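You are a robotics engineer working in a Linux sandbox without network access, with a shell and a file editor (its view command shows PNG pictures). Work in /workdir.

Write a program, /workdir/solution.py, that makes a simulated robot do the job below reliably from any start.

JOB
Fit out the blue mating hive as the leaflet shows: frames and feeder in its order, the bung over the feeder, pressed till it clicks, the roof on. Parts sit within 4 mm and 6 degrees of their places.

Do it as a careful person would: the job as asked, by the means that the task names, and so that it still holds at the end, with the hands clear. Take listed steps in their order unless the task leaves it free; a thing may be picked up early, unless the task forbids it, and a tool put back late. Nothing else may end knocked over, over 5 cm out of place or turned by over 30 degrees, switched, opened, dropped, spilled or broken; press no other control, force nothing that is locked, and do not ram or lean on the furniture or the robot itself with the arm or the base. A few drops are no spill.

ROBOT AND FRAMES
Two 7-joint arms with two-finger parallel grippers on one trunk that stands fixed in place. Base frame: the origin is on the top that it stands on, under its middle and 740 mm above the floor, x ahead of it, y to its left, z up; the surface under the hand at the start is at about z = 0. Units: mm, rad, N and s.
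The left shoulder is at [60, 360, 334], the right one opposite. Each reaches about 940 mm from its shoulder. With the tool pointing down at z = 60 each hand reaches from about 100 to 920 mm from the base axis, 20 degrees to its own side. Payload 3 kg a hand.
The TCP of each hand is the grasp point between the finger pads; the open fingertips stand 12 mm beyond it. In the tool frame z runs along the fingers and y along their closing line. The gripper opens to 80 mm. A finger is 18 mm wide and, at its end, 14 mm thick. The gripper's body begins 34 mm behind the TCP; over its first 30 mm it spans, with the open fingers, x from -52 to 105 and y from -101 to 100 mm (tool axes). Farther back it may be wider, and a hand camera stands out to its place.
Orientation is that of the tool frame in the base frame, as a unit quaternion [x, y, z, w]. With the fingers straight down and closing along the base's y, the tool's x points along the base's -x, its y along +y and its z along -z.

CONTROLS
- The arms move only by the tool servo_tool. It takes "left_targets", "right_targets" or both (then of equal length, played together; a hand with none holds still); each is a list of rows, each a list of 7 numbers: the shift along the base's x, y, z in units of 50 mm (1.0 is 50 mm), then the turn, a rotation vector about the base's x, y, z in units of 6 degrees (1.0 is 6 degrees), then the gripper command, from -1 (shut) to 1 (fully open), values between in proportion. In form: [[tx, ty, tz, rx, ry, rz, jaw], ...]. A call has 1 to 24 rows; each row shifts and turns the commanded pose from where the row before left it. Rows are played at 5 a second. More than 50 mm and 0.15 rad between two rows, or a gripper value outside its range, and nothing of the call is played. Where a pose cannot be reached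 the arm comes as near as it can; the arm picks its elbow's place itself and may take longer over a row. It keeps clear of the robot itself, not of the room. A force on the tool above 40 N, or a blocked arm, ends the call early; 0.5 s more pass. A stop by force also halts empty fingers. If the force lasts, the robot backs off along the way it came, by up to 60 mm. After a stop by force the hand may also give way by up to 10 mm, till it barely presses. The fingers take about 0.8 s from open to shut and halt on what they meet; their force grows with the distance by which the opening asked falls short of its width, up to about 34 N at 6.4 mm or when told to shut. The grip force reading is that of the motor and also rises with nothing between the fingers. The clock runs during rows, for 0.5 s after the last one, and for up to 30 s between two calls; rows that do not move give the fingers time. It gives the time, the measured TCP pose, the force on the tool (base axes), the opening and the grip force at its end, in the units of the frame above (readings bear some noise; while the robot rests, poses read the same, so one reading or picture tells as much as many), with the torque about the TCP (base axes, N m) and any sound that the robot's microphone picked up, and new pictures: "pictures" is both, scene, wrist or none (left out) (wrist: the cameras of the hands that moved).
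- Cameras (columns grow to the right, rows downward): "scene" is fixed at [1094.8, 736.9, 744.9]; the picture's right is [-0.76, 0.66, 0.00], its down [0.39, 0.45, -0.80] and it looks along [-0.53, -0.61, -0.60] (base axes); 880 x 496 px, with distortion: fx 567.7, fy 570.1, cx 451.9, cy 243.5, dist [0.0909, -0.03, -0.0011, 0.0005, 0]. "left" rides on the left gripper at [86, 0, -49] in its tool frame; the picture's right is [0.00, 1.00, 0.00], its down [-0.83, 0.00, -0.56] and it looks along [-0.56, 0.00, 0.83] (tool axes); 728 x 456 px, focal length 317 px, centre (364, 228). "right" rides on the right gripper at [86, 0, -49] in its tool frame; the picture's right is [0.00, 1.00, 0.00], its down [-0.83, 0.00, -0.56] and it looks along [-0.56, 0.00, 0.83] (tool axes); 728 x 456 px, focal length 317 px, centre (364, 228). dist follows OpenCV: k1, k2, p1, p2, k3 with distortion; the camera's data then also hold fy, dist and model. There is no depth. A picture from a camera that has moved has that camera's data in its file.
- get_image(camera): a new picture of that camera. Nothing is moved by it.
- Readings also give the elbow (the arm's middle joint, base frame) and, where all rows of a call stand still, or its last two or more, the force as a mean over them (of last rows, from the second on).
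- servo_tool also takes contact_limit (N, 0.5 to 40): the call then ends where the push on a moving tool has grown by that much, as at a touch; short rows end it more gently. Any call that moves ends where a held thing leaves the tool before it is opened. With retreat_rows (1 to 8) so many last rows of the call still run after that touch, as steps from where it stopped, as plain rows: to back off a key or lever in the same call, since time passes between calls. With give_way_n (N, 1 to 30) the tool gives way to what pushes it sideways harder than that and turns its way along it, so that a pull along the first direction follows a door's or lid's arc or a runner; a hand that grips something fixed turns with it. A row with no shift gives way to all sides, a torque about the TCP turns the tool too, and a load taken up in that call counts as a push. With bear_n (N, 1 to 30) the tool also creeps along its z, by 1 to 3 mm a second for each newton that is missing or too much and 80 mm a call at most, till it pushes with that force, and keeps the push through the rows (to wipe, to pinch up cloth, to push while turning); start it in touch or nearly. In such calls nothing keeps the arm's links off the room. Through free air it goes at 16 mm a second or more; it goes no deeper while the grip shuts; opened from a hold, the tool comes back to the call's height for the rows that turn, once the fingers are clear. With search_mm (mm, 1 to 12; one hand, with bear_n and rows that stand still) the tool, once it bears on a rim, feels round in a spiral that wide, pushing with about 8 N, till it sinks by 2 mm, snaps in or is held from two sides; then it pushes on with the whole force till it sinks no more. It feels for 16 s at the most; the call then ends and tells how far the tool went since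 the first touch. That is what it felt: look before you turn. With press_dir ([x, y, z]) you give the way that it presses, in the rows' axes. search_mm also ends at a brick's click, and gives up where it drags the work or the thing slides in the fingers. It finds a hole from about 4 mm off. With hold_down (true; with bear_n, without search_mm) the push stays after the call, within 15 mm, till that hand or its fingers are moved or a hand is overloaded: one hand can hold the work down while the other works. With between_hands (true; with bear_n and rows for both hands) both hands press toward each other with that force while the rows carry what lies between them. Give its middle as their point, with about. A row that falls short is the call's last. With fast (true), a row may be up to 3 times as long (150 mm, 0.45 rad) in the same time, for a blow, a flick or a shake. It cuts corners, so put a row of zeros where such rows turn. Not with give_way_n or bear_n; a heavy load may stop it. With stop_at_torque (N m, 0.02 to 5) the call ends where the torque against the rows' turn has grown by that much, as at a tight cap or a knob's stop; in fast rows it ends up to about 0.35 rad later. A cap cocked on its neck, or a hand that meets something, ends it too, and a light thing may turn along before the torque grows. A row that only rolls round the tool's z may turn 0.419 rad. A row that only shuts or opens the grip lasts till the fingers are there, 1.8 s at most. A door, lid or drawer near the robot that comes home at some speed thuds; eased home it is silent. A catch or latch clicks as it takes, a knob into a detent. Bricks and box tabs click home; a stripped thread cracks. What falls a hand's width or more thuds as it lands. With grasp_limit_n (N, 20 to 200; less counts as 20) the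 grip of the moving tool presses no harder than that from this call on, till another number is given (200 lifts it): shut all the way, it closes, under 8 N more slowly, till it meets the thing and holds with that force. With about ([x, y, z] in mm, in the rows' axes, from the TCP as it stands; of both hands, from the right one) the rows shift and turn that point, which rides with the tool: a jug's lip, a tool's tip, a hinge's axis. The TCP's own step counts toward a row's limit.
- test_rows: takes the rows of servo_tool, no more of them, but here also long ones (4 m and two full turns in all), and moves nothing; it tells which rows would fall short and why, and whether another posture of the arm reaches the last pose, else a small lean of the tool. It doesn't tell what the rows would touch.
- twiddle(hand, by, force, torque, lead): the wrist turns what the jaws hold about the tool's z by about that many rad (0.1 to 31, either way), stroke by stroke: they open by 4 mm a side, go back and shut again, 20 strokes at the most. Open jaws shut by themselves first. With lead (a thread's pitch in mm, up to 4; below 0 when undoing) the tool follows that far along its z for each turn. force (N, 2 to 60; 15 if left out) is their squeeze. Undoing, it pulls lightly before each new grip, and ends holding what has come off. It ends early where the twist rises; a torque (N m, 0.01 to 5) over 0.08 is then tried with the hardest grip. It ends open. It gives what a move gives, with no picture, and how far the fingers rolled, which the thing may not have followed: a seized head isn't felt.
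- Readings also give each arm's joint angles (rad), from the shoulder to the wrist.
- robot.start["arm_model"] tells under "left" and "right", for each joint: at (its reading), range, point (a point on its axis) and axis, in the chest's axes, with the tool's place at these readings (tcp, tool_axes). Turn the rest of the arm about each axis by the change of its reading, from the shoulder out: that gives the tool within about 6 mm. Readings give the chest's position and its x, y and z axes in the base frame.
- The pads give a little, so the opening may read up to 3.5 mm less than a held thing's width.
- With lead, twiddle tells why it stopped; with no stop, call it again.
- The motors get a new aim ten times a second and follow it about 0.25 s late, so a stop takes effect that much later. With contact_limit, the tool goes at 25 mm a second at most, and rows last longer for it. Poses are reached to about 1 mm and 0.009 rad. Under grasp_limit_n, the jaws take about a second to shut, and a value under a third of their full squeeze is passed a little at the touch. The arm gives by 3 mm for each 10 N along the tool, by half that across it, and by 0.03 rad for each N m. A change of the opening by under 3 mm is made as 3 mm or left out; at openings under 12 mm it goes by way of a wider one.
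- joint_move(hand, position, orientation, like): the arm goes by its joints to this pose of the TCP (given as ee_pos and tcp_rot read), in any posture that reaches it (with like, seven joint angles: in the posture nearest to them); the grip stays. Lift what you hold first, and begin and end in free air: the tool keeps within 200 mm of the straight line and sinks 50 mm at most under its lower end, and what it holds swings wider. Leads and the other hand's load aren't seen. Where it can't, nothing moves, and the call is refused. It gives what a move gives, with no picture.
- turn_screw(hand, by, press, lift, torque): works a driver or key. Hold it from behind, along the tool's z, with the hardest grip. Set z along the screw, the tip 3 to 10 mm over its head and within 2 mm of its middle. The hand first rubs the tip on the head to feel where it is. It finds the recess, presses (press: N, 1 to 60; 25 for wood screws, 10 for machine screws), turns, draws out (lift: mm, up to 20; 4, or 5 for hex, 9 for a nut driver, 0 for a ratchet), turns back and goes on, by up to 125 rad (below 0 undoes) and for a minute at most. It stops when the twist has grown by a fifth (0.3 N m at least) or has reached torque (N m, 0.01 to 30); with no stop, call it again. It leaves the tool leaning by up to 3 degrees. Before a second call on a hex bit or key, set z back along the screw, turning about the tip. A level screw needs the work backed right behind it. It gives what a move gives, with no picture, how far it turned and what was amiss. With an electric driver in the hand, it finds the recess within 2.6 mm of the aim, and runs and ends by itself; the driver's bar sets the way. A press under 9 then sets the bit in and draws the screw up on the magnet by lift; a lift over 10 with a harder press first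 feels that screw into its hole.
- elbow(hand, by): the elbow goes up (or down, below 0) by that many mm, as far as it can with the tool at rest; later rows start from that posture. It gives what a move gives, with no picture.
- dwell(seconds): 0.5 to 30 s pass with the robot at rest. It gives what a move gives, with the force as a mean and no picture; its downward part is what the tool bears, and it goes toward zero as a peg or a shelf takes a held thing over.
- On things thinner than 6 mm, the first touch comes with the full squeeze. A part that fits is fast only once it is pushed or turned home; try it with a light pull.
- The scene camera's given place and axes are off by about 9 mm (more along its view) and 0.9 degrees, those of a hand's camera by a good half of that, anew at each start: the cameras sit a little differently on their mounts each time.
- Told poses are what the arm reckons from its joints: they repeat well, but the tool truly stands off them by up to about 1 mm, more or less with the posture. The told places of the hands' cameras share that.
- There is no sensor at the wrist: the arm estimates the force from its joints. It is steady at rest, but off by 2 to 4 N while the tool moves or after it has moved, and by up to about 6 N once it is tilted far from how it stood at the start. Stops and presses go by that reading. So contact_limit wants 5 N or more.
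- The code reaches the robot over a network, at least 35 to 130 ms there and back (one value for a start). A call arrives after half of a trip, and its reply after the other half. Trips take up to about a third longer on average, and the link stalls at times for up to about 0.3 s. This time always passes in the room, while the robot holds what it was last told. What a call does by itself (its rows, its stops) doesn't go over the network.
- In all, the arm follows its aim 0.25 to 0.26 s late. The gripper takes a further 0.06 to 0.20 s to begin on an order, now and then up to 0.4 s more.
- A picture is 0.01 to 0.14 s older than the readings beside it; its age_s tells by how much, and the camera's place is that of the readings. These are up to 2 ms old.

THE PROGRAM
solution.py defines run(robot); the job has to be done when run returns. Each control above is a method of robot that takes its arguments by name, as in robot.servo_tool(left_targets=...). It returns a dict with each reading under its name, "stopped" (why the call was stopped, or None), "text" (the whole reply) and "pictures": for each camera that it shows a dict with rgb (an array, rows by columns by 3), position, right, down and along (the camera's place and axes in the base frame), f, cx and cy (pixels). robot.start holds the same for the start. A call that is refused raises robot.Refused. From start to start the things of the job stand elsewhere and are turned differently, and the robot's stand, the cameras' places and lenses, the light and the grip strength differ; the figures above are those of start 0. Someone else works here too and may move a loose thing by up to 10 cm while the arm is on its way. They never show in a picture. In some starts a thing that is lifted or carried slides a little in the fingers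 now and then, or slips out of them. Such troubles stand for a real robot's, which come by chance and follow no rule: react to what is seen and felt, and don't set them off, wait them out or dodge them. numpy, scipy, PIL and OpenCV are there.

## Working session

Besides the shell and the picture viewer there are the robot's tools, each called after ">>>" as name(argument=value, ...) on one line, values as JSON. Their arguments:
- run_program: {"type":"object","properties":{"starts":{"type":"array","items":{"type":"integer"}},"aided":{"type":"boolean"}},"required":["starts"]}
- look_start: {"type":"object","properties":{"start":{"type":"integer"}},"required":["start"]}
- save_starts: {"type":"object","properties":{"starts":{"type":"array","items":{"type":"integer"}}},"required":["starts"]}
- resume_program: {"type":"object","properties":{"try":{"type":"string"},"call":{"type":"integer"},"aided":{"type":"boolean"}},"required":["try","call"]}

Start 0 reads:
time_s: 0.0
left_ee_pos: [546.6, 409.8, 316.7]
left_tcp_rot: [0.0, 1.0, 0.0, 0.0]
left_force: [0.0, 0.0, 0.0]
left_ft_torque: [0.01, 0.0, 0.0]
left_gripper_width: 79.9
left_grip_force: 0.1
left_joint angles: [-0.103, -0.155, 0.002, 2.29, 0.0, 1.007, -0.101]
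left_elbow: [91.9, 363.2, 658.9]
right_ee_pos: [482.7, -48.8, 385.0]
right_tcp_rot: [0.001, 1.0, 0.0, 0.0]
right_force: [0.0, 0.0, -0.2]
right_ft_torque: [0.0, 0.0, 0.0]
right_gripper_width: 79.9
right_grip_force: 0.0
right_joint angles: [0.545, -0.105, 0.087, 2.053, 0.009, 1.192, 0.628]
right_elbow: [97.9, -329.2, 656.9]
chest position: [0.3, 0.1, 334.0]
chest axes: [[1.0, 0.0, 0.0], [0.0, 1.0, 0.0], [0.0, 0.0, 1.0]]
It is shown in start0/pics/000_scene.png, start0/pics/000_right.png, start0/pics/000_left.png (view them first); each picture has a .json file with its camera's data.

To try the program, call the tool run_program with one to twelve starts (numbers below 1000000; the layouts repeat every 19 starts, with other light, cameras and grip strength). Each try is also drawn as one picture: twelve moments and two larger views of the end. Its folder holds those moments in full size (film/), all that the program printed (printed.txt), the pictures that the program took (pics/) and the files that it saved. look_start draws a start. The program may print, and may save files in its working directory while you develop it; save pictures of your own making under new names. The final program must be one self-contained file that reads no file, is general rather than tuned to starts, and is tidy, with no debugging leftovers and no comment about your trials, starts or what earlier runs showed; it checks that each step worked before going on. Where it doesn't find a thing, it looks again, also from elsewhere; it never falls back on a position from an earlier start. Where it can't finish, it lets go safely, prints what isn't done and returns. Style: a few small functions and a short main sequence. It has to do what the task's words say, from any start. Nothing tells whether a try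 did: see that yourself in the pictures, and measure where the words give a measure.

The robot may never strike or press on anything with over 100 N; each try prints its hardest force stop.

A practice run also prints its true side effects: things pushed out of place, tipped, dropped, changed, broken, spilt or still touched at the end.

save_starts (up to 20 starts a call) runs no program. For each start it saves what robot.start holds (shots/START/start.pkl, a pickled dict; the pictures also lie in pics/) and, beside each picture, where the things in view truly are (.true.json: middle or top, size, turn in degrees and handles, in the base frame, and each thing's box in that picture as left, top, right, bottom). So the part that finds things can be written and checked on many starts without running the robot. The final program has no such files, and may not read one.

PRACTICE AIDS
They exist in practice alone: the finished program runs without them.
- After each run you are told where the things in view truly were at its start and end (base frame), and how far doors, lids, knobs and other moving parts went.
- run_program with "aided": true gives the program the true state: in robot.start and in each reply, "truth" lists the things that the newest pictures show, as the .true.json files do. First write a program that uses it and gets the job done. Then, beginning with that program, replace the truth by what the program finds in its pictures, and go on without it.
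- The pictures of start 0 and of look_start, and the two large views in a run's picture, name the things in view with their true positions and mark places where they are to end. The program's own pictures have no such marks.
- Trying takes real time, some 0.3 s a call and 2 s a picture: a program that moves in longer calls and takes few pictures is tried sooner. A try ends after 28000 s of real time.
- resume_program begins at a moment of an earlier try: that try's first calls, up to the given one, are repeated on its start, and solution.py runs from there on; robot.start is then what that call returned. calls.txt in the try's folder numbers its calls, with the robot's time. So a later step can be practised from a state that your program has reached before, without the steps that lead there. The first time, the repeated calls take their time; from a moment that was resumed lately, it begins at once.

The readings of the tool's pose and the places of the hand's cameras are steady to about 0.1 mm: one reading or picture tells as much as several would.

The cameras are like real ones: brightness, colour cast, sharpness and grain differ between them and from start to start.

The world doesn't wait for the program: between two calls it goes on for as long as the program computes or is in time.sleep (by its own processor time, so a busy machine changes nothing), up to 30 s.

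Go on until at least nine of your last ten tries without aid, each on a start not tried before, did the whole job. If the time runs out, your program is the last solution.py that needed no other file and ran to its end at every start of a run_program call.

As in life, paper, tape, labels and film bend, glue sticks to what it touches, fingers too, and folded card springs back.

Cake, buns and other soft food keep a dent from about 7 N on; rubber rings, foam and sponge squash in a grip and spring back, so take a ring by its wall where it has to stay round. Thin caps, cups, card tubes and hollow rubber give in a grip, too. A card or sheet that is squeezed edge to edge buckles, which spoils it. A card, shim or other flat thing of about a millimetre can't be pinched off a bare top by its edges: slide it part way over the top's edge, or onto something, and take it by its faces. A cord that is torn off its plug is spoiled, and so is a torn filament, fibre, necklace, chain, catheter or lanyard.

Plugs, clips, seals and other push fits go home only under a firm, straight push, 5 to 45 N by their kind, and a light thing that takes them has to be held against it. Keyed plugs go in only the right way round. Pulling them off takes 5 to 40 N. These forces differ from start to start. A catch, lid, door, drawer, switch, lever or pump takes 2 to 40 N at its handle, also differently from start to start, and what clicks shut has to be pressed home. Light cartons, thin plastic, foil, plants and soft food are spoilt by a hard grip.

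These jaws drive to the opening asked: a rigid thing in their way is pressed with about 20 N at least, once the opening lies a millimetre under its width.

```bash
cd /workdir; ls -laR . | head -50; cat start0/pics/*.json; nproc; python3 -c "import cv2, scipy, numpy; print(cv2.__version__, scipy.__version__, numpy.__version__)"
```

```text
.:
total 16
drwxr-xr-x  4 agent agent 4096 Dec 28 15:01 .
drwxr-xr-x 22 root  root  4096 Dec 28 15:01 ..
drwxr-xr-x  2 agent agent 4096 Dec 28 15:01 pics
drwxr-xr-x  3 agent agent 4096 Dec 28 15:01 start0

./pics:
total 8
drwxr-xr-x 2 agent agent 4096 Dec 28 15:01 .
drwxr-xr-x 4 agent agent 4096 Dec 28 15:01 ..

./start0:
total 12
drwxr-xr-x 3 agent agent 4096 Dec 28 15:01 .
drwxr-xr-x 4 agent agent 4096 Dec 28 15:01 ..
drwxr-xr-x 2 agent agent 4096 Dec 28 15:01 pics

./start0/pics:
total 1516
drwxr-xr-x 2 agent agent   4096 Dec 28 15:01 .
drwxr-xr-x 3 agent agent   4096 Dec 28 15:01 ..
-rw-r--r-- 1 agent agent    194 Jan  1  1970 000_left.json
-rw-r--r-- 1 agent agent 399774 Jan  1  1970 000_left.png
-rw-r--r-- 1 agent agent    194 Jan  1  1970 000_right.json
-rw-r--r-- 1 agent agent 462486 Jan  1  1970 000_right.png
-rw-r--r-- 1 agent agent    273 Jan  1  1970 000_scene.json
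-rw-r--r-- 1 agent agent 663886 Jan  1  1970 000_scene.png
{"position": [460.1, 409.3, 365.7], "right": [0.0012, 1.0, -0.0005], "down": [0.8261, -0.0006, 0.5635], "along": [0.5635, -0.0011, -0.8261], "f": 317.0, "cx": 364.0, "cy": 228.0, "age_s": 0.054}{"position": [396.6, -49.9, 434.2], "right": [0.0022, 1.0, -0.0004], "down": [0.8261, -0.0016, 0.5636], "along": [0.5636, -0.0016, -0.8261], "f": 317.0, "cx": 364.0, "cy": 228.0, "age_s": 0.045}{"position": [1094.8, 736.9, 744.9], "right": [-0.7556, 0.6551, 0.0], "down": [0.3907, 0.4506, -0.8027], "along": [-0.5258, -0.6065, -0.5964], "f": 567.7, "cx": 451.9, "cy": 243.5, "fy": 570.1, "dist": [0.0909, -0.03, -0.0011, 0.0005, 0], "model": "radial", "age_s": 0.032}2
4.12.0 1.16.1 2.3.5
```

View /workdir/start0/pics/000_scene.png

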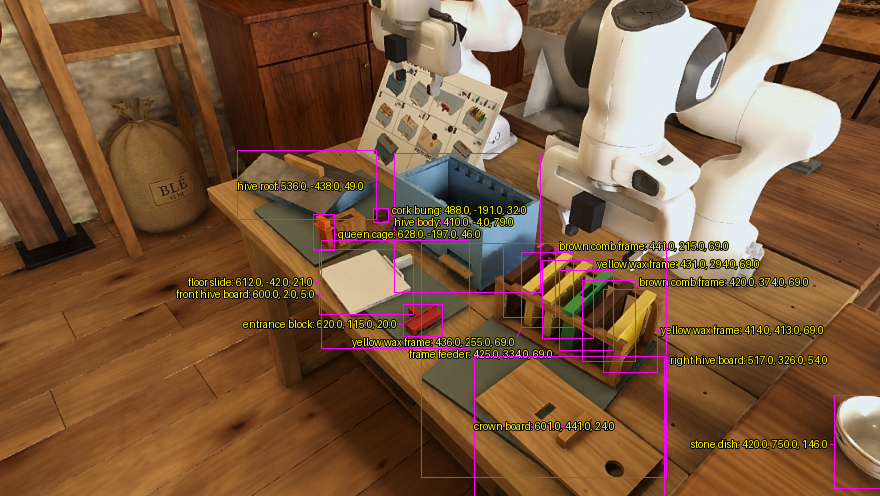

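View /workdir/start0/pics/000_right.png

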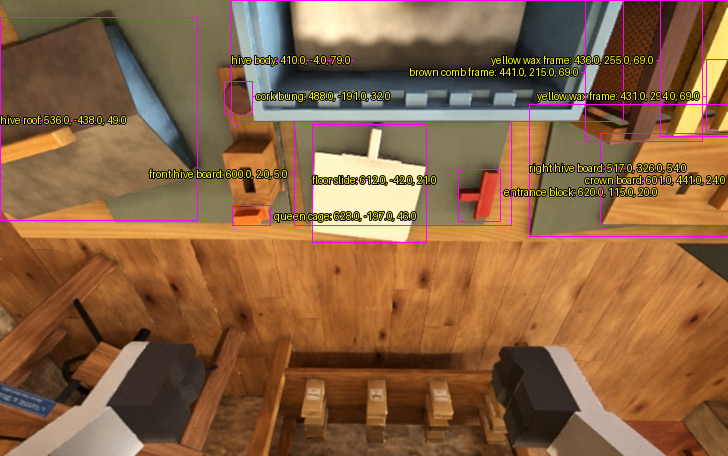

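View /workdir/start0/pics/000_left.png

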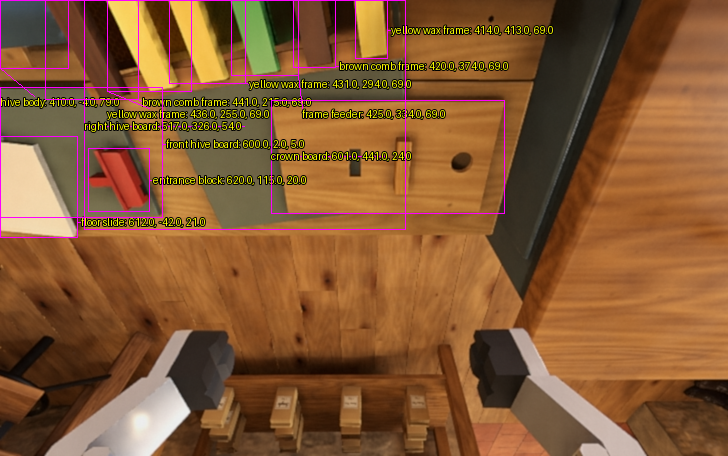

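>>> save_starts(starts=[0,1,2,3,4,5,6,7,8,9,10,11,12,13,14,15,16,17,18])

```text
shots/0: start.pkl, pics/000_scene.true.json, pics/000_right.true.json, pics/000_left.true.json
shots/1: start.pkl, pics/000_scene.true.json, pics/000_right.true.json, pics/000_left.true.json
shots/2: start.pkl, pics/000_scene.true.json, pics/000_right.true.json, pics/000_left.true.json
shots/3: start.pkl, pics/000_scene.true.json, pics/000_right.true.json, pics/000_left.true.json
shots/4: start.pkl, pics/000_scene.true.json, pics/000_right.true.json, pics/000_left.true.json
shots/5: start.pkl, pics/000_scene.true.json, pics/000_right.true.json, pics/000_left.true.json
shots/6: start.pkl, pics/000_scene.true.json, pics/000_right.true.json, pics/000_left.true.json
shots/7: start.pkl, pics/000_scene.true.json, pics/000_right.true.json, pics/000_left.true.json
shots/8: start.pkl, pics/000_scene.true.json, pics/000_right.true.json, pics/000_left.true.json
shots/9: start.pkl, pics/000_scene.true.json, pics/000_right.true.json, pics/000_left.true.json
shots/10: start.pkl, pics/000_scene.true.json, pics/000_right.true.json, pics/000_left.true.json
shots/11: start.pkl, pics/000_scene.true.json, pics/000_right.true.json, pics/000_left.true.json
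shots/12: start.pkl, pics/000_scene.true.json, pics/000_right.true.json, pics/000_left.true.json
shots/13: start.pkl, pics/000_scene.true.json, pics/000_right.true.json, pics/000_left.true.json
shots/14: start.pkl, pics/000_scene.true.json, pics/000_right.true.json, pics/000_left.true.json
shots/15: start.pkl, pics/000_scene.true.json, pics/000_right.true.json, pics/000_left.true.json
shots/16: start.pkl, pics/000_scene.true.json, pics/000_right.true.json, pics/000_left.true.json
shots/17: start.pkl, pics/000_scene.true.json, pics/000_right.true.json, pics/000_left.true.json
shots/18: start.pkl, pics/000_scene.true.json, pics/000_right.true.json, pics/000_left.true.json
```

```bash
cd /workdir; ls -R shots/0; for c in scene right left; do cat shots/0/pics/000_$c.true.json; echo; echo; done; python3 -c "
import pickle
d=pickle.load(open('shots/0/start.pkl','rb'))
for k,v in d.items():
    if k=='pictures':
        for c,p in v.items(): print(c,{a:(b if a!='rgb' else b.shape) for a,b in p.items()})
    else: print(k,v)
"
```

```text
shots/0:
pics
start.pkl

shots/0/pics:
000_left.json
000_left.png
000_left.true.json
000_right.json
000_right.png
000_right.true.json
000_scene.json
000_scene.png
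000_scene.true.json
{"time_s": 0.0, "things": [{"name": "hive body", "centre": [410.0, -4.0, 79.0], "size": [268.0, 174.0, 157.0], "yaw": 90.0, "tilt": 0, "foot_top_z": [0.0, 157.0], "box": [394, 153, 540, 292]}, {"name": "floor slide", "centre": [612.0, -42.0, 21.0], "size": [151.0, 176.0, 22.0], "yaw": -97.0, "tilt": 0, "foot_top_z": [10.0, 32.0], "box": [319, 249, 413, 314]}, {"name": "entrance block", "centre": [620.0, 115.0, 20.0], "size": [78.0, 49.0, 20.0], "yaw": 1.0, "tilt": 0, "foot_top_z": [10.0, 30.0], "box": [403, 304, 442, 336]}, {"name": "yellow wax frame", "centre": [431.0, 294.0, 69.0], "size": [18.0, 134.0, 94.0], "yaw": 98.0, "tilt": 0, "foot_top_z": [22.0, 116.0], "box": [542, 260, 593, 338]}, {"name": "brown comb frame", "centre": [441.0, 215.0, 69.0], "size": [18.0, 134.0, 94.0], "yaw": 98.0, "tilt": 0, "foot_top_z": [22.0, 116.0], "box": [503, 243, 555, 317]}, {"name": "brown comb frame", "centre": [420.0, 374.0, 69.0], "size": [18.0, 134.0, 94.0], "yaw": 98.0, "tilt": 0, "foot_top_z": [22.0, 116.0], "box": [582, 280, 635, 361]}, {"name": "yellow wax frame", "centre": [414.0, 413.0, 69.0], "size": [18.0, 134.0, 94.0], "yaw": 98.0, "tilt": 0, "foot_top_z": [22.0, 116.0], "box": [603, 289, 657, 372]}, {"name": "yellow wax frame", "centre": [436.0, 255.0, 69.0], "size": [18.0, 134.0, 94.0], "yaw": 98.0, "tilt": 0, "foot_top_z": [22.0, 116.0], "box": [521, 252, 573, 327]}, {"name": "frame feeder", "centre": [425.0, 334.0, 69.0], "size": [24.0, 134.0, 94.0], "yaw": 98.0, "tilt": 0, "foot_top_z": [22.0, 116.0], "box": [559, 270, 613, 350]}, {"name": "crown board", "centre": [601.0, 441.0, 24.0], "size": [248.0, 137.0, 28.0], "yaw": 90.0, "tilt": 0, "foot_top_z": [10.0, 38.0], "box": [474, 356, 664, 500]}, {"name": "queen cage", "centre": [628.0, -197.0,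 46.0], "size": [22.0, 44.0, 72.0], "yaw": -175.0, "tilt": 0, "foot_top_z": [10.0, 82.0], "box": [313, 214, 334, 250]}, {"name": "hive roof", "centre": [536.0, -438.0, 49.0], "size": [292.0, 184.0, 78.0], "yaw": -76.0, "tilt": 0, "foot_top_z": [10.0, 88.0], "box": [237, 150, 376, 219]}, {"name": "cork bung", "centre": [488.0, -191.0, 32.0], "size": [34.0, 34.0, 22.0], "yaw": 90.0, "tilt": 0, "foot_top_z": [21.0, 43.0], "box": [373, 208, 388, 222]}, {"name": "right hive board", "centre": [517.0, 326.0, 54.0], "size": [260.0, 336.0, 108.0], "yaw": 98.0, "tilt": 0, "foot_top_z": [0.0, 108.0], "box": [421, 243, 666, 477]}, {"name": "front hive board", "centre": [600.0, 2.0, 5.0], "size": [280.0, 160.0, 10.0], "yaw": 90.0, "tilt": 0, "foot_top_z": [0.0, 10.0], "box": [321, 240, 469, 348]}, {"name": "stone dish", "centre": [420.0, 750.0, 146.0], "size": [110.0, 105.0, 51.0], "yaw": 166.0, "tilt": 0, "foot_top_z": [120.0, 171.0], "box": [834, 395, 916, 488]}]}

{"time_s": 0.0, "things": [{"name": "hive body", "centre": [410.0, -4.0, 79.0], "size": [268.0, 174.0, 157.0], "yaw": 90.0, "tilt": 0, "foot_top_z": [0.0, 157.0], "box": [231, 0, 623, 121]}, {"name": "floor slide", "centre": [612.0, -42.0, 21.0], "size": [151.0, 176.0, 22.0], "yaw": -97.0, "tilt": 0, "foot_top_z": [10.0, 32.0], "box": [312, 124, 426, 242]}, {"name": "entrance block", "centre": [620.0, 115.0, 20.0], "size": [78.0, 49.0, 20.0], "yaw": 1.0, "tilt": 0, "foot_top_z": [10.0, 30.0], "box": [458, 169, 500, 221]}, {"name": "yellow wax frame", "centre": [431.0, 294.0, 69.0], "size": [18.0, 134.0, 94.0], "yaw": 98.0, "tilt": 0, "foot_top_z": [22.0, 116.0], "box": [706, 59, 728, 131]}, {"name": "brown comb frame", "centre": [441.0, 215.0, 69.0], "size": [18.0, 134.0, 94.0], "yaw": 98.0, "tilt": 0, "foot_top_z": [22.0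, 116.0], "box": [585, 0, 702, 141]}, {"name": "brown comb frame", "centre": [420.0, 374.0, 69.0], "size": [18.0, 134.0, 94.0], "yaw": 98.0, "tilt": 0, "foot_top_z": [22.0, 116.0]}, {"name": "yellow wax frame", "centre": [414.0, 413.0, 69.0], "size": [18.0, 134.0, 94.0], "yaw": 98.0, "tilt": 0, "foot_top_z": [22.0, 116.0]}, {"name": "yellow wax frame", "centre": [436.0, 255.0, 69.0], "size": [18.0, 134.0, 94.0], "yaw": 98.0, "tilt": 0, "foot_top_z": [22.0, 116.0], "box": [660, 0, 728, 136]}, {"name": "frame feeder", "centre": [425.0, 334.0, 69.0], "size": [24.0, 134.0, 94.0], "yaw": 98.0, "tilt": 0, "foot_top_z": [22.0, 116.0]}, {"name": "crown board", "centre": [601.0, 441.0, 24.0], "size": [248.0, 137.0, 28.0], "yaw": 90.0, "tilt": 0, "foot_top_z": [10.0, 38.0], "box": [600, 133, 728, 225]}, {"name": "queen cage", "centre": [628.0, -197.0, 46.0], "size": [22.0, 44.0, 72.0], "yaw": -175.0, "tilt": 0, "foot_top_z": [10.0, 82.0], "box": [232, 205, 270, 225]}, {"name": "hive roof", "centre": [536.0, -438.0, 49.0], "size": [292.0, 184.0, 78.0], "yaw": -76.0, "tilt": 0, "foot_top_z": [10.0, 88.0], "box": [0, 17, 197, 220]}, {"name": "cork bung", "centre": [488.0, -191.0, 32.0], "size": [34.0, 34.0, 22.0], "yaw": 90.0, "tilt": 0, "foot_top_z": [21.0, 43.0], "box": [224, 81, 252, 115]}, {"name": "right hive board", "centre": [517.0, 326.0, 54.0], "size": [260.0, 336.0, 108.0], "yaw": 98.0, "tilt": 0, "foot_top_z": [0.0, 108.0], "box": [529, 104, 728, 236]}, {"name": "front hive board", "centre": [600.0, 2.0, 5.0], "size": [280.0, 160.0, 10.0], "yaw": 90.0, "tilt": 0, "foot_top_z": [0.0, 10.0], "box": [294, 121, 511, 225]}, {"name": "stone dish", "centre": [420.0, 750.0, 146.0], "size": [110.0, 105.0, 51.0], "yaw": 166.0, "tilt": 0, "foot_top_z": [120.0, 171.0]}]}

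{"time_s": 0.0, "things": [{"name": "hive body", "centre": [410.0, -4.0, 79.0], "size": [268.0, 174.0, 157.0], "yaw": 90.0, "tilt": 0, "foot_top_z": [0.0, 157.0], "box": [0, 0, 68, 68]}, {"name": "floor slide", "centre": [612.0, -42.0, 21.0], "size": [151.0, 176.0, 22.0], "yaw": -97.0, "tilt": 0, "foot_top_z": [10.0, 32.0], "box": [0, 136, 77, 237]}, {"name": "entrance block", "centre": [620.0, 115.0, 20.0], "size": [78.0, 49.0, 20.0], "yaw": 1.0, "tilt": 0, "foot_top_z": [10.0, 30.0], "box": [88, 148, 149, 211]}, {"name": "yellow wax frame", "centre": [431.0, 294.0, 69.0], "size": [18.0, 134.0, 94.0], "yaw": 98.0, "tilt": 0, "foot_top_z": [22.0, 116.0], "box": [169, 0, 245, 83]}, {"name": "brown comb frame", "centre": [441.0, 215.0, 69.0], "size": [18.0, 134.0, 94.0], "yaw": 98.0, "tilt": 0, "foot_top_z": [22.0, 116.0], "box": [45, 0, 138, 99]}, {"name": "brown comb frame", "centre": [420.0, 374.0, 69.0], "size": [18.0, 134.0, 94.0], "yaw": 98.0, "tilt": 0, "foot_top_z": [22.0, 116.0], "box": [293, 0, 335, 67]}, {"name": "yellow wax frame", "centre": [414.0, 413.0, 69.0], "size": [18.0, 134.0, 94.0], "yaw": 98.0, "tilt": 0, "foot_top_z": [22.0, 116.0], "box": [355, 0, 387, 58]}, {"name": "yellow wax frame", "centre": [436.0, 255.0, 69.0], "size": [18.0, 134.0, 94.0], "yaw": 98.0, "tilt": 0, "foot_top_z": [22.0, 116.0], "box": [107, 0, 191, 91]}, {"name": "frame feeder", "centre": [425.0, 334.0, 69.0], "size": [24.0, 134.0, 94.0], "yaw": 98.0, "tilt": 0, "foot_top_z": [22.0, 116.0], "box": [231, 0, 298, 75]}, {"name": "crown board", "centre": [601.0, 441.0, 24.0], "size": [248.0, 137.0, 28.0], "yaw": 90.0, "tilt": 0, "foot_top_z": [10.0, 38.0], "box": [271, 100, 504, 213]}, {"name": "queen cage", "centre": [628.0, -197.0, 46.0], "size": [22.0, 44.0, 72.0], "yaw": -175.0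, "tilt": 0, "foot_top_z": [10.0, 82.0]}, {"name": "hive roof", "centre": [536.0, -438.0, 49.0], "size": [292.0, 184.0, 78.0], "yaw": -76.0, "tilt": 0, "foot_top_z": [10.0, 88.0]}, {"name": "cork bung", "centre": [488.0, -191.0, 32.0], "size": [34.0, 34.0, 22.0], "yaw": 90.0, "tilt": 0, "foot_top_z": [21.0, 43.0]}, {"name": "right hive board", "centre": [517.0, 326.0, 54.0], "size": [260.0, 336.0, 108.0], "yaw": 98.0, "tilt": 0, "foot_top_z": [0.0, 108.0], "box": [84, 0, 405, 229]}, {"name": "front hive board", "centre": [600.0, 2.0, 5.0], "size": [280.0, 160.0, 10.0], "yaw": 90.0, "tilt": 0, "foot_top_z": [0.0, 10.0], "box": [0, 87, 162, 217]}, {"name": "stone dish", "centre": [420.0, 750.0, 146.0], "size": [110.0, 105.0, 51.0], "yaw": 166.0, "tilt": 0, "foot_top_z": [120.0, 171.0]}]}

stopped None
text time_s: 0.0
left_ee_pos: [546.6, 409.8, 316.7]
left_tcp_rot: [0.0, 1.0, 0.0, 0.0]
left_force: [0.0, 0.0, 0.0]
left_ft_torque: [0.01, 0.0, 0.0]
left_gripper_width: 79.9
left_grip_force: 0.1
left_joint angles: [-0.103, -0.155, 0.002, 2.29, 0.0, 1.007, -0.101]
left_elbow: [91.9, 363.2, 658.9]
right_ee_pos: [482.7, -48.8, 385.0]
right_tcp_rot: [0.001, 1.0, 0.0, 0.0]
right_force: [0.0, 0.0, -0.2]
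right_ft_torque: [0.0, 0.0, 0.0]
right_gripper_width: 79.9
right_grip_force: 0.0
right_joint angles: [0.545, -0.105, 0.087, 2.053, 0.009, 1.192, 0.628]
right_elbow: [97.9, -329.2, 656.9]
chest position: [0.3, 0.1, 334.0]
chest axes: [[1.0, 0.0, 0.0], [0.0, 1.0, 0.0], [0.0, 0.0, 1.0]]
time_s 0.0
left_ee_pos [546.6, 409.8, 316.7]
left_tcp_rot [0.0, 1.0, 0.0, 0.0]
left_force [0.0, 0.0, 0.0]
left_ft_torque [0.01, 0.0, 0.0]
left_gripper_width 79.9
left_grip_force 0.1
left_joint angles [-0.103, -0.155, 0.002, 2.29, 0.0, 1.007, -0.101]
left_elbow [91.9, 363.2, 658.9]
right_ee_pos [482.7, -48.8, 385.0]
right_tcp_rot [0.001, 1.0, 0.0, 0.0]
right_force [0.0, 0.0, -0.2]
right_ft_torque [0.0, 0.0, 0.0]
right_gripper_width 79.9
right_grip_force 0.0
right_joint angles [0.545, -0.105, 0.087, 2.053, 0.009, 1.192, 0.628]
right_elbow [97.9, -329.2, 656.9]
chest position [0.3, 0.1, 334.0]
chest axes [[1.0, 0.0, 0.0], [0.0, 1.0, 0.0], [0.0, 0.0, 1.0]]
scene {'position': array([1094.8,  736.9,  744.9]), 'right': array([-0.7556,  0.6551,  0.    ]), 'down': array([ 0.3907,  0.4506, -0.8027]), 'along': array([-0.5258, -0.6065, -0.5964]), 'f': 567.7, 'cx': 451.9, 'cy': 243.5, 'fy': 570.1, 'dist': array([ 0.0909, -0.03  , -0.0011,  0.0005,  0.    ]), 'model': 'radial', 'age_s': 0.032, 'rgb': (496, 880, 3)}
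right {'position': array([396.6, -49.9, 434.2]), 'right': array([ 2.2e-03,  1.0e+00, -4.0e-04]), 'down': array([ 0.8261, -0.0016,  0.5636]), 'along': array([ 0.5636, -0.0016, -0.8261]), 'f': 317.0, 'cx': 364.0, 'cy': 228.0, 'age_s': 0.045, 'rgb': (456, 728, 3)}
left {'position': array([460.1, 409.3, 365.7]), 'right': array([ 1.2e-03,  1.0e+00, -5.0e-04]), 'down': array([ 8.261e-01, -6.000e-04,  5.635e-01]), 'along': array([ 0.5635, -0.0011, -0.8261]), 'f': 317.0, 'cx': 364.0, 'cy': 228.0, 'age_s': 0.054, 'rgb': (456, 728, 3)}
arm_model {'left': {'at': [-0.10332, -0.15603, 0.0014, 2.28987, 0.00035, 1.0074, -0.10175], 'range': [[-2.86234, 2.86234], [-1.72788, 1.72788], [-2.86234, 2.86234], [0.10472, 3.03687], [-2.86234, 2.86234], [-0.57596, 3.12414], [-3.64774, 2.07694]], 'point': [[60.0, 360.0, 0.0], [60.0, 360.0, 0.0], [11.2, 354.9, 312.2], [92.3, 363.2, 325.0], [459.1, 400.8, 189.8], [459.1, 400.8, 189.8], [546.6, 409.8, 82.8]], 'axis': [[0.0, 0.0, -1.0], [-0.1032, 0.9947, 0.0], [0.1545, 0.016, -0.9879], [-0.1018, 0.9948, 0.0002], [-0.8412, -0.0862, 0.5339], [-0.102, 0.9948, 0.0], [-0.0003, 0.0, 1.0]], 'slides': [False, False, False, False, False, False, False], 'tcp': [546.7, 409.8, -17.2], 'tool_axes': [[-1.0, -0.0003, -0.0003], [-0.0003, 1.0, 0.0], [0.0003, 0.0, -1.0]]}, 'right': {'at': [0.54419, -0.1042, 0.08692, 2.05216, 0.00925, 1.19276, 0.62814], 'range': [[-2.86234, 2.86234], [-1.72788, 1.72788], [-2.86234, 2.86234], [0.10472, 3.03687], [-2.86234, 2.86234], [-0.57596, 3.12414], [-3.64774, 2.07694]], 'point': [[60.0, -360.0, 0.0], [60.0, -360.0, 0.0], [31.9, -377.0, 314.3], [98.1, -328.6, 322.9], [411.3, -100.6, 258.0], [411.3, -100.6, 258.0], [482.6, -49.0, 151.0]], 'axis': [[0.0, 0.0, 1.0], [-0.5177, 0.8555, 0.0], [-0.089, -0.0538, 0.9946], [-0.5896, 0.8076, -0.009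], [0.7527, 0.5454, -0.3686], [-0.5869, 0.8097, -0.0004], [0.0006, 0.0, -1.0]], 'slides': [False, False, False, False, False, False, False], 'tcp': [482.7, -49.0, 51.0], 'tool_axes': [[-1.0, 0.001, -0.0006], [0.001, 1.0, 0.0], [0.0006, 0.0, -1.0]]}}
```

```bash
cd /workdir; mkdir -p v; python3 -c "
import cv2, numpy as np
im=cv2.imread('shots/0/pics/000_scene.png')
cv2.imwrite('v/a.png',cv2.resize(im[40:496,190:700],None,fx=3,fy=3,interpolation=cv2.INTER_CUBIC))
cv2.imwrite('v/b.png',cv2.resize(im[50:180,345:520],None,fx=7,fy=7,interpolation=cv2.INTER_CUBIC))
"
```

```text
(no output)
```

View /workdir/v/a.png

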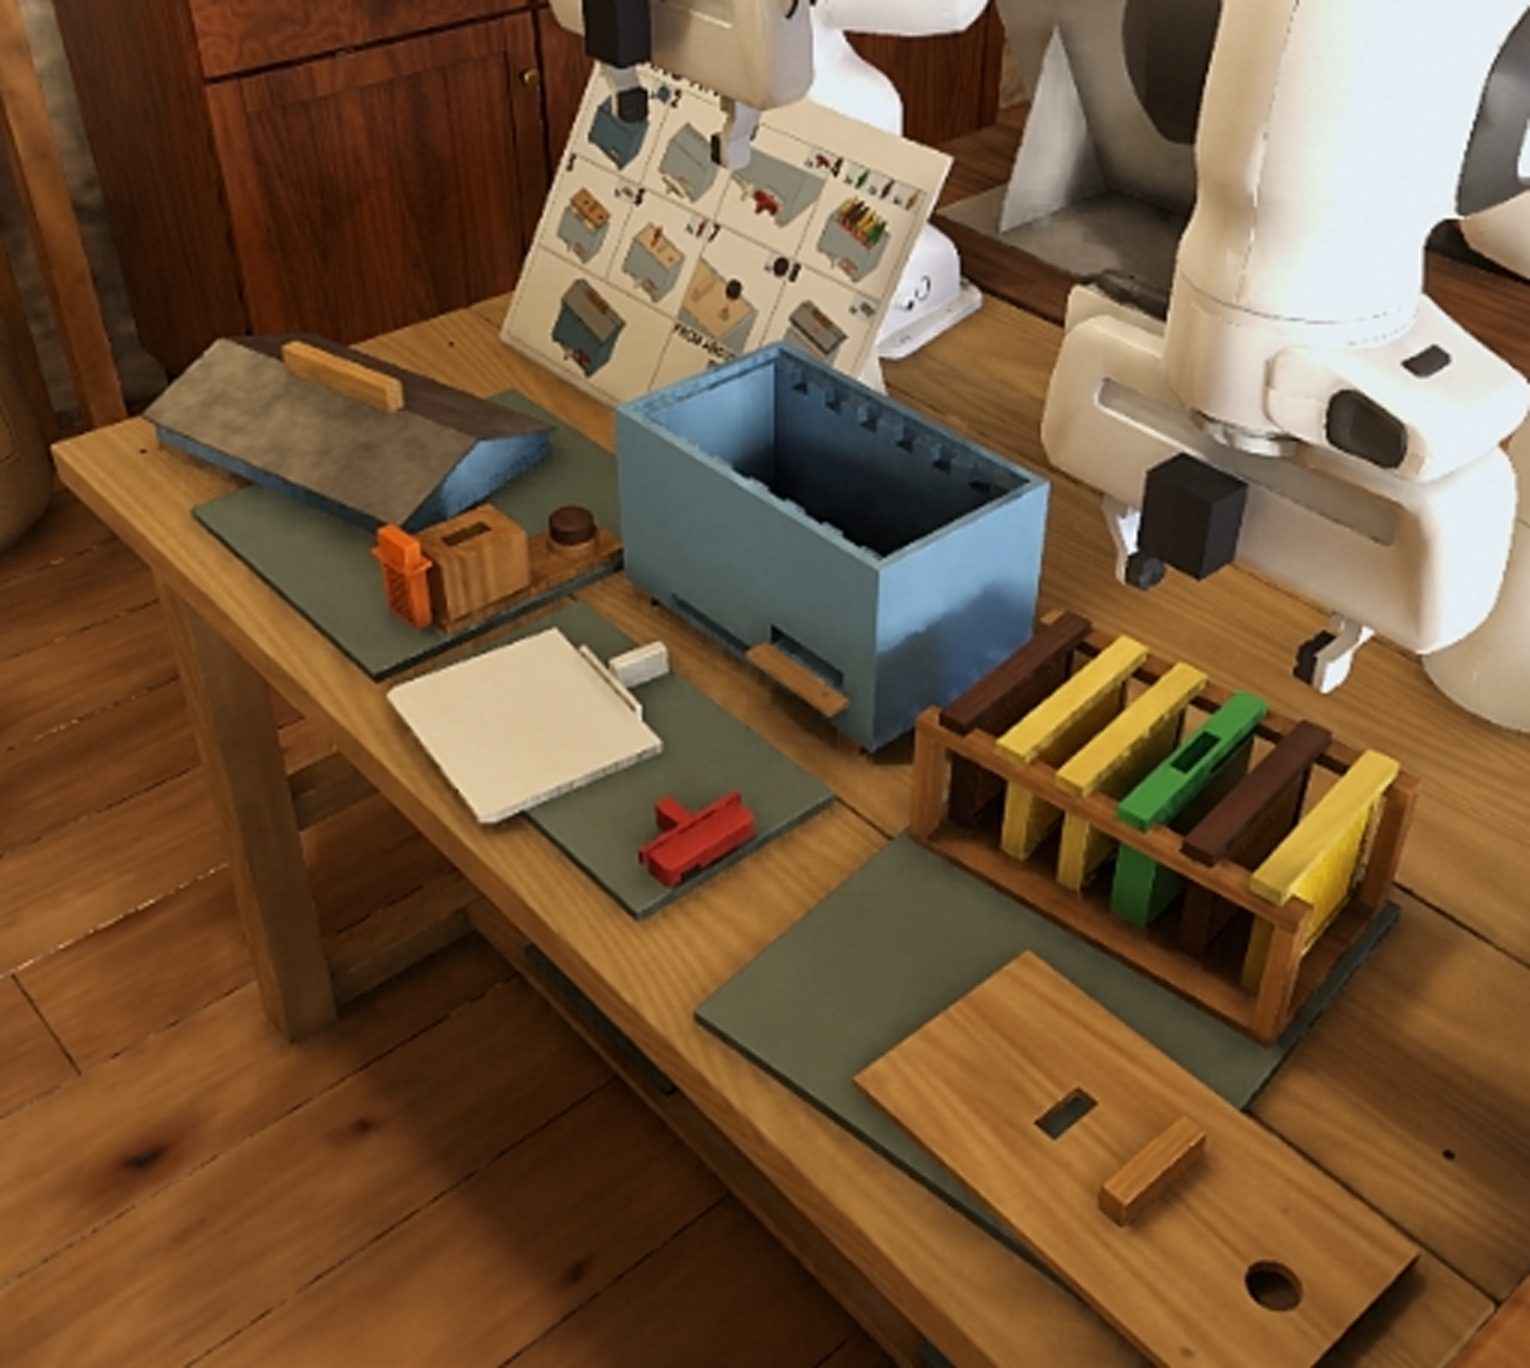

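View /workdir/v/b.png

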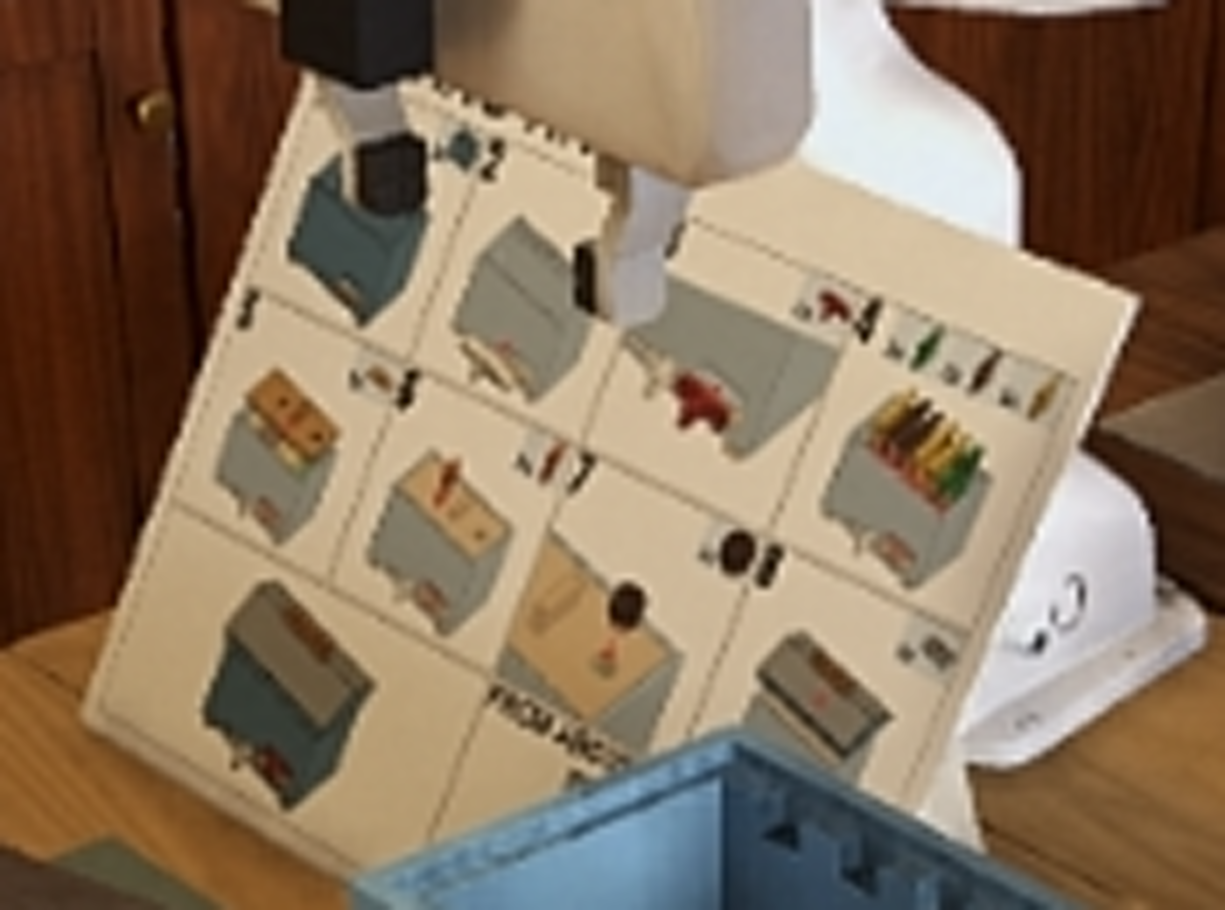

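```bash
cd /workdir; python3 -c "
import cv2, numpy as np, json
ims=[cv2.imread(f'shots/{i}/pics/000_scene.png') for i in range(19)]
for k in range(0,19,6):
    g=ims[k:k+6]
    while len(g)<6: g.append(np.zeros_like(ims[0]))
    cv2.imwrite(f'v/m{k//6}.png',np.vstack([np.hstack(g[j:j+2]) for j in (0,2,4)]))
import pickle
for i in range(19):
    d=pickle.load(open(f'shots/{i}/start.pkl','rb'))
    print('==',i,d['left_ee_pos'],d['right_ee_pos'],d['left_tcp_rot'],d['right_tcp_rot'],d['chest position'],d['pictures']['scene']['position'],d['pictures']['scene']['f'],d['pictures']['left']['f'],d['pictures']['right']['f'])
    T={}
    for c in ('scene','left','right'):
        for t in json.load(open(f'shots/{i}/pics/000_{c}.true.json'))['things']:
            T[(t['name'],tuple(t['centre']))]=t
    for k in sorted(T): t=T[k]; print('   ',t['name'],t['centre'],t['size'],t['yaw'],t['tilt'])
" > v/all.txt; head -120 v/all.txt
```

```text
== 0 [546.6, 409.8, 316.7] [482.7, -48.8, 385.0] [0.0, 1.0, 0.0, 0.0] [0.001, 1.0, 0.0, 0.0] [0.3, 0.1, 334.0] [1094.8  736.9  744.9] 567.7 317.0 317.0
    brown comb frame [420.0, 374.0, 69.0] [18.0, 134.0, 94.0] 98.0 0
    brown comb frame [441.0, 215.0, 69.0] [18.0, 134.0, 94.0] 98.0 0
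    cork bung [488.0, -191.0, 32.0] [34.0, 34.0, 22.0] 90.0 0
    crown board [601.0, 441.0, 24.0] [248.0, 137.0, 28.0] 90.0 0
    entrance block [620.0, 115.0, 20.0] [78.0, 49.0, 20.0] 1.0 0
    floor slide [612.0, -42.0, 21.0] [151.0, 176.0, 22.0] -97.0 0
    frame feeder [425.0, 334.0, 69.0] [24.0, 134.0, 94.0] 98.0 0
    front hive board [600.0, 2.0, 5.0] [280.0, 160.0, 10.0] 90.0 0
    hive body [410.0, -4.0, 79.0] [268.0, 174.0, 157.0] 90.0 0
    hive roof [536.0, -438.0, 49.0] [292.0, 184.0, 78.0] -76.0 0
    queen cage [628.0, -197.0, 46.0] [22.0, 44.0, 72.0] -175.0 0
    right hive board [517.0, 326.0, 54.0] [260.0, 336.0, 108.0] 98.0 0
    stone dish [420.0, 750.0, 146.0] [110.0, 105.0, 51.0] 166.0 0
    yellow wax frame [414.0, 413.0, 69.0] [18.0, 134.0, 94.0] 98.0 0
    yellow wax frame [431.0, 294.0, 69.0] [18.0, 134.0, 94.0] 98.0 0
    yellow wax frame [436.0, 255.0, 69.0] [18.0, 134.0, 94.0] 98.0 0
== 1 [382.6, 508.8, 409.7] [559.2, 38.7, 324.9] [-0.001, 1.0, 0.0, -0.001] [0.0, 1.0, 0.0, 0.0] [-0.1, 0.1, 334.0] [847.1 931.8 770.5] 549.1 317.0 317.0
    brown comb frame [385.0, 433.0, 69.0] [18.0, 134.0, 94.0] 87.0 0
    brown comb frame [393.0, 593.0, 69.0] [18.0, 134.0, 94.0] 87.0 0
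    cork bung [473.0, -29.0, 32.0] [34.0, 34.0, 22.0] 96.0 0
    crown board [570.0, 524.0, 24.0] [248.0, 137.0, 28.0] 87.0 0
    entrance block [610.0, 308.0, 20.0] [78.0, 49.0, 20.0] 84.0 0
    floor slide [591.0, 166.0, 21.0] [151.0, 176.0, 22.0] -6.0 0
    frame feeder [391.0, 553.0, 69.0] [24.0, 134.0, 94.0] 87.0 0
    front hive board [595.0, 211.0, 5.0] [280.0, 160.0, 10.0] 84.0 0
    hive body [392.0, 190.0, 79.0] [268.0, 174.0, 157.0] 92.0 0
    hive roof [571.0, -252.0, 49.0] [292.0, 184.0, 78.0] 139.0 0
    left hive board [524.0, -132.0, 33.0] [280.0, 304.0, 66.0] 96.0 0
    queen cage [632.0, -1.0, 46.0] [22.0, 44.0, 72.0] -128.0 0
    right hive board [480.0, 529.0, 54.0] [260.0, 336.0, 108.0] 87.0 0
    yellow wax frame [387.0, 473.0, 69.0] [18.0, 134.0, 94.0] 87.0 0
    yellow wax frame [389.0, 513.0, 69.0] [18.0, 134.0, 94.0] 87.0 0
    yellow wax frame [395.0, 633.0, 69.0] [18.0, 134.0, 94.0] 87.0 0
== 2 [590.8, 303.6, 390.2] [563.8, -173.8, 373.0] [0.001, 1.0, 0.0, 0.0] [0.0, 1.0, 0.0, 0.0] [0.1, -0.2, 334.2] [1175. -791.  754.] 561.7 317.0 317.0
    brown comb frame [392.0, 287.0, 69.0] [18.0, 134.0, 94.0] 92.0 0
    brown comb frame [397.0, 127.0, 69.0] [18.0, 134.0, 94.0] 92.0 0
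    cork bung [486.0, -342.0, 32.0] [34.0, 34.0, 22.0] 96.0 0
    crown board [602.0, 291.0, 24.0] [248.0, 137.0, 28.0] 98.0 0
    entrance block [612.0, -1.0, 20.0] [78.0, 49.0, 20.0] 92.0 0
    floor slide [612.0, -145.0, 21.0] [151.0, 176.0, 22.0] 2.0 0
    frame feeder [393.0, 247.0, 69.0] [24.0, 134.0, 94.0] 92.0 0
    front hive board [611.0, -99.0, 5.0] [280.0, 160.0, 10.0] 92.0 0
    hive body [416.0, -93.0, 79.0] [268.0, 174.0, 157.0] 90.0 0
    hive roof [494.0, -543.0, 49.0] [292.0, 184.0, 78.0] 94.0 0
    left hive board [536.0, -445.0, 33.0] [280.0, 304.0, 66.0] 96.0 0
    queen cage [649.0, -331.0, 46.0] [22.0, 44.0, 72.0] 85.0 0
    right hive board [484.0, 230.0, 54.0] [260.0, 336.0, 108.0] 92.0 0
    yellow wax frame [391.0, 327.0, 69.0] [18.0, 134.0, 94.0] 92.0 0
    yellow wax frame [394.0, 207.0, 69.0] [18.0, 134.0, 94.0] 92.0 0
    yellow wax frame [395.0, 167.0, 69.0] [18.0, 134.0, 94.0] 92.0 0
== 3 [371.2, 533.0, 377.2] [483.7, 39.8, 371.1] [-0.001, 1.0, 0.001, -0.001] [0.0, 1.0, 0.0, 0.0] [-0.1, -0.0, 334.2] [1177.8 -386.1 1248.5] 616.7 317.0 317.0
    brown comb frame [379.0, 579.0, 69.0] [18.0, 134.0, 94.0] 108.0 0
    brown comb frame [429.0, 427.0, 69.0] [18.0, 134.0, 94.0] 108.0 0
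    cork bung [458.0, -45.0, 32.0] [34.0, 34.0, 22.0] 101.0 0
    crown board [569.0, 578.0, 24.0] [248.0, 137.0, 28.0] 108.0 0
    entrance block [602.0, 287.0, 20.0] [78.0, 49.0, 20.0] 90.0 0
    floor slide [598.0, 139.0, 21.0] [151.0, 176.0, 22.0] -175.0 0
    frame feeder [392.0, 541.0, 69.0] [24.0, 134.0, 94.0] 108.0 0
    front hive board [597.0, 189.0, 5.0] [280.0, 160.0, 10.0] 90.0 0
    hive body [401.0, 215.0, 79.0] [268.0, 174.0, 157.0] 90.0 0
    hive roof [527.0, -187.0, 49.0] [292.0, 184.0, 78.0] -169.0 0
    left hive board [519.0, -143.0, 33.0] [280.0, 304.0, 66.0] 101.0 0
    queen cage [621.0, -26.0, 46.0] [22.0, 44.0, 72.0] 69.0 0
    right hive board [483.0, 550.0, 54.0] [260.0, 336.0, 108.0] 108.0 0
    yellow wax frame [367.0, 617.0, 69.0] [18.0, 134.0, 94.0] 108.0 0
    yellow wax frame [404.0, 503.0, 69.0] [18.0, 134.0, 94.0] 108.0 0
    yellow wax frame [417.0, 465.0, 69.0] [18.0, 134.0, 94.0] 108.0 0
== 4 [368.8, 561.3, 406.3] [556.1, 66.2, 317.5] [0.0, 1.0, 0.0, 0.0] [0.0, 1.0, 0.0, 0.0] [0.1, 0.2, 334.1] [1045.7  284.9 1489.6] 658.0 317.0 317.0
    brown comb frame [389.0, 581.0, 69.0] [18.0, 134.0, 94.0] 91.0 0
    brown comb frame [392.0, 421.0, 69.0] [18.0, 134.0, 94.0] 91.0 0
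    cork bung [439.0, -51.0, 32.0] [34.0, 34.0, 22.0] 94.0 0
    crown board [546.0, 569.0, 24.0] [248.0, 137.0, 28.0] -87.0 0
    entrance block [605.0, 312.0, 20.0] [78.0, 49.0, 20.0] 92.0 0
    floor slide [639.0, 157.0, 21.0] [151.0, 176.0, 22.0] 107.0 0
    frame feeder [390.0, 541.0, 69.0] [24.0, 134.0, 94.0] 91.0 0
    front hive board [604.0, 214.0, 5.0] [280.0, 160.0, 10.0] 92.0 0
    hive body [383.0, 235.0, 79.0] [268.0, 174.0, 157.0] 88.0 0
    hive roof [444.0, -260.0, 49.0] [292.0, 184.0, 78.0] 94.0 0
    left hive board [486.0, -156.0, 33.0] [280.0, 304.0, 66.0] 94.0 0
    queen cage [598.0, -153.0, 46.0] [22.0, 44.0, 72.0] -56.0 0
    right hive board [480.0, 522.0, 54.0] [260.0, 336.0, 108.0] 91.0 0
    yellow wax frame [389.0, 621.0, 69.0] [18.0, 134.0, 94.0] 91.0 0
    yellow wax frame [391.0, 461.0, 69.0] [18.0, 134.0, 94.0] 91.0 0
    yellow wax frame [391.0, 501.0, 69.0] [18.0, 134.0, 94.0] 91.0 0
== 5 [464.9, 484.7, 308.2] [554.5, 77.3, 333.4] [0.0, 1.0, 0.0, -0.001] [0.0, 1.0, 0.001, 0.001] [-0.1, -0.1, 333.9] [1490.9  889.7 1423.7] 658.0 317.0 317.0
    brown comb frame [400.0, 424.0, 69.0] [18.0, 134.0, 94.0] 90.0 0
    brown comb frame [401.0, 584.0, 69.0] [18.0, 134.0, 94.0] 90.0 0
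    cork bung [478.0, -54.0, 32.0] [34.0, 34.0, 22.0] 93.0 0
    crown board [603.0, 520.0, 24.0] [248.0, 137.0, 28.0] 96.0 0
    entrance block [647.0, 302.0, 20.0] [78.0, 49.0, 20.0] -157.0 0
    floor slide [580.0, 168.0, 21.0] [151.0, 176.0, 22.0] -10.0 0
    frame feeder [401.0, 544.0, 69.0] [24.0, 134.0, 94.0] 90.0 0
    front hive board [588.0, 213.0, 5.0] [280.0, 160.0, 10.0] 80.0 0
    hive body [307.0, 277.0, 79.0] [268.0, 174.0, 157.0] 179.0 0
    hive roof [526.0, -203.0, 49.0] [292.0, 184.0, 78.0] -177.0 0
    left hive board [523.0, -159.0, 33.0] [280.0, 304.0, 66.0] 93.0 0
    queen cage [568.0, -49.0, 50.0] [22.0, 44.0, 72.0] 93.0 0
    right hive board [491.0, 523.0, 54.0] [260.0, 336.0, 108.0] 90.0 0
    yellow wax frame [401.0, 464.0, 69.0] [18.0, 134.0, 94.0] 90.0 0
    yellow wax frame [401.0, 504.0, 69.0] [18.0, 134.0, 94.0] 90.0 0
    yellow wax frame [402.0, 624.0, 69.0] [18.0, 134.0, 94.0] 90.0 0
== 6 [434.7, 528.5, 371.4] [482.0, 52.1, 381.7] [-0.001, 1.0, 0.0, 0.0] [-0.001, 1.0, 0.0, 0.0] [-0.0, -0.0, 334.1] [1377.6 1009.6  972.9] 658.0 317.0 317.0
    brown comb frame [391.0, 629.0, 69.0] [18.0, 134.0, 94.0] 95.0 0
    brown comb frame [405.0, 469.0, 69.0] [18.0, 134.0, 94.0] 95.0 0
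    cork bung [489.0, -37.0, 32.0] [34.0, 34.0, 22.0] 95.0 0
    crown board [575.0, 585.0, 24.0] [248.0, 137.0, 28.0] 95.0 0
    entrance block [629.0, 294.0, 20.0] [78.0, 49.0, 20.0] -12.0 0
    floor slide [608.0, 133.0, 21.0] [151.0, 176.0, 22.0] 2.0 0
    frame feeder [394.0, 589.0, 69.0] [24.0, 134.0, 94.0] 95.0 0
    hive body [412.0, 247.0, 79.0] [268.0, 174.0, 157.0] 88.0 0
    hive leaflet [219.0, -68.0, 133.0] [420.0, 193.0, 265.0] 88.0 0
    hive roof [596.0, -260.0, 49.0] [292.0, 184.0, 78.0] 128.0 0
    left hive board [537.0, -142.0, 33.0] [280.0, 304.0, 66.0] 95.0 0
    queen cage [579.0, -30.0, 50.0] [22.0, 44.0, 72.0] 95.0 0
    right hive board [486.0, 577.0, 54.0] [260.0, 336.0, 108.0] 95.0 0
    yellow wax frame [387.0, 669.0, 69.0] [18.0, 134.0, 94.0] 95.0 0
    yellow wax frame [398.0, 549.0, 69.0] [18.0, 134.0, 94.0] 95.0 0
    yellow wax frame [401.0, 509.0, 69.0] [18.0, 134.0, 94.0] 95.0 0
== 7 [429.9, 551.1, 359.6] [548.9, 109.6, 347.7] [-0.001, 1.0, -0.001, 0.0] [0.0, 1.0, 0.0, 0.0] [-0.0, -0.0, 333.9] [1050.2 -643.6 1222.6] 566.2 317.0 317.0
```

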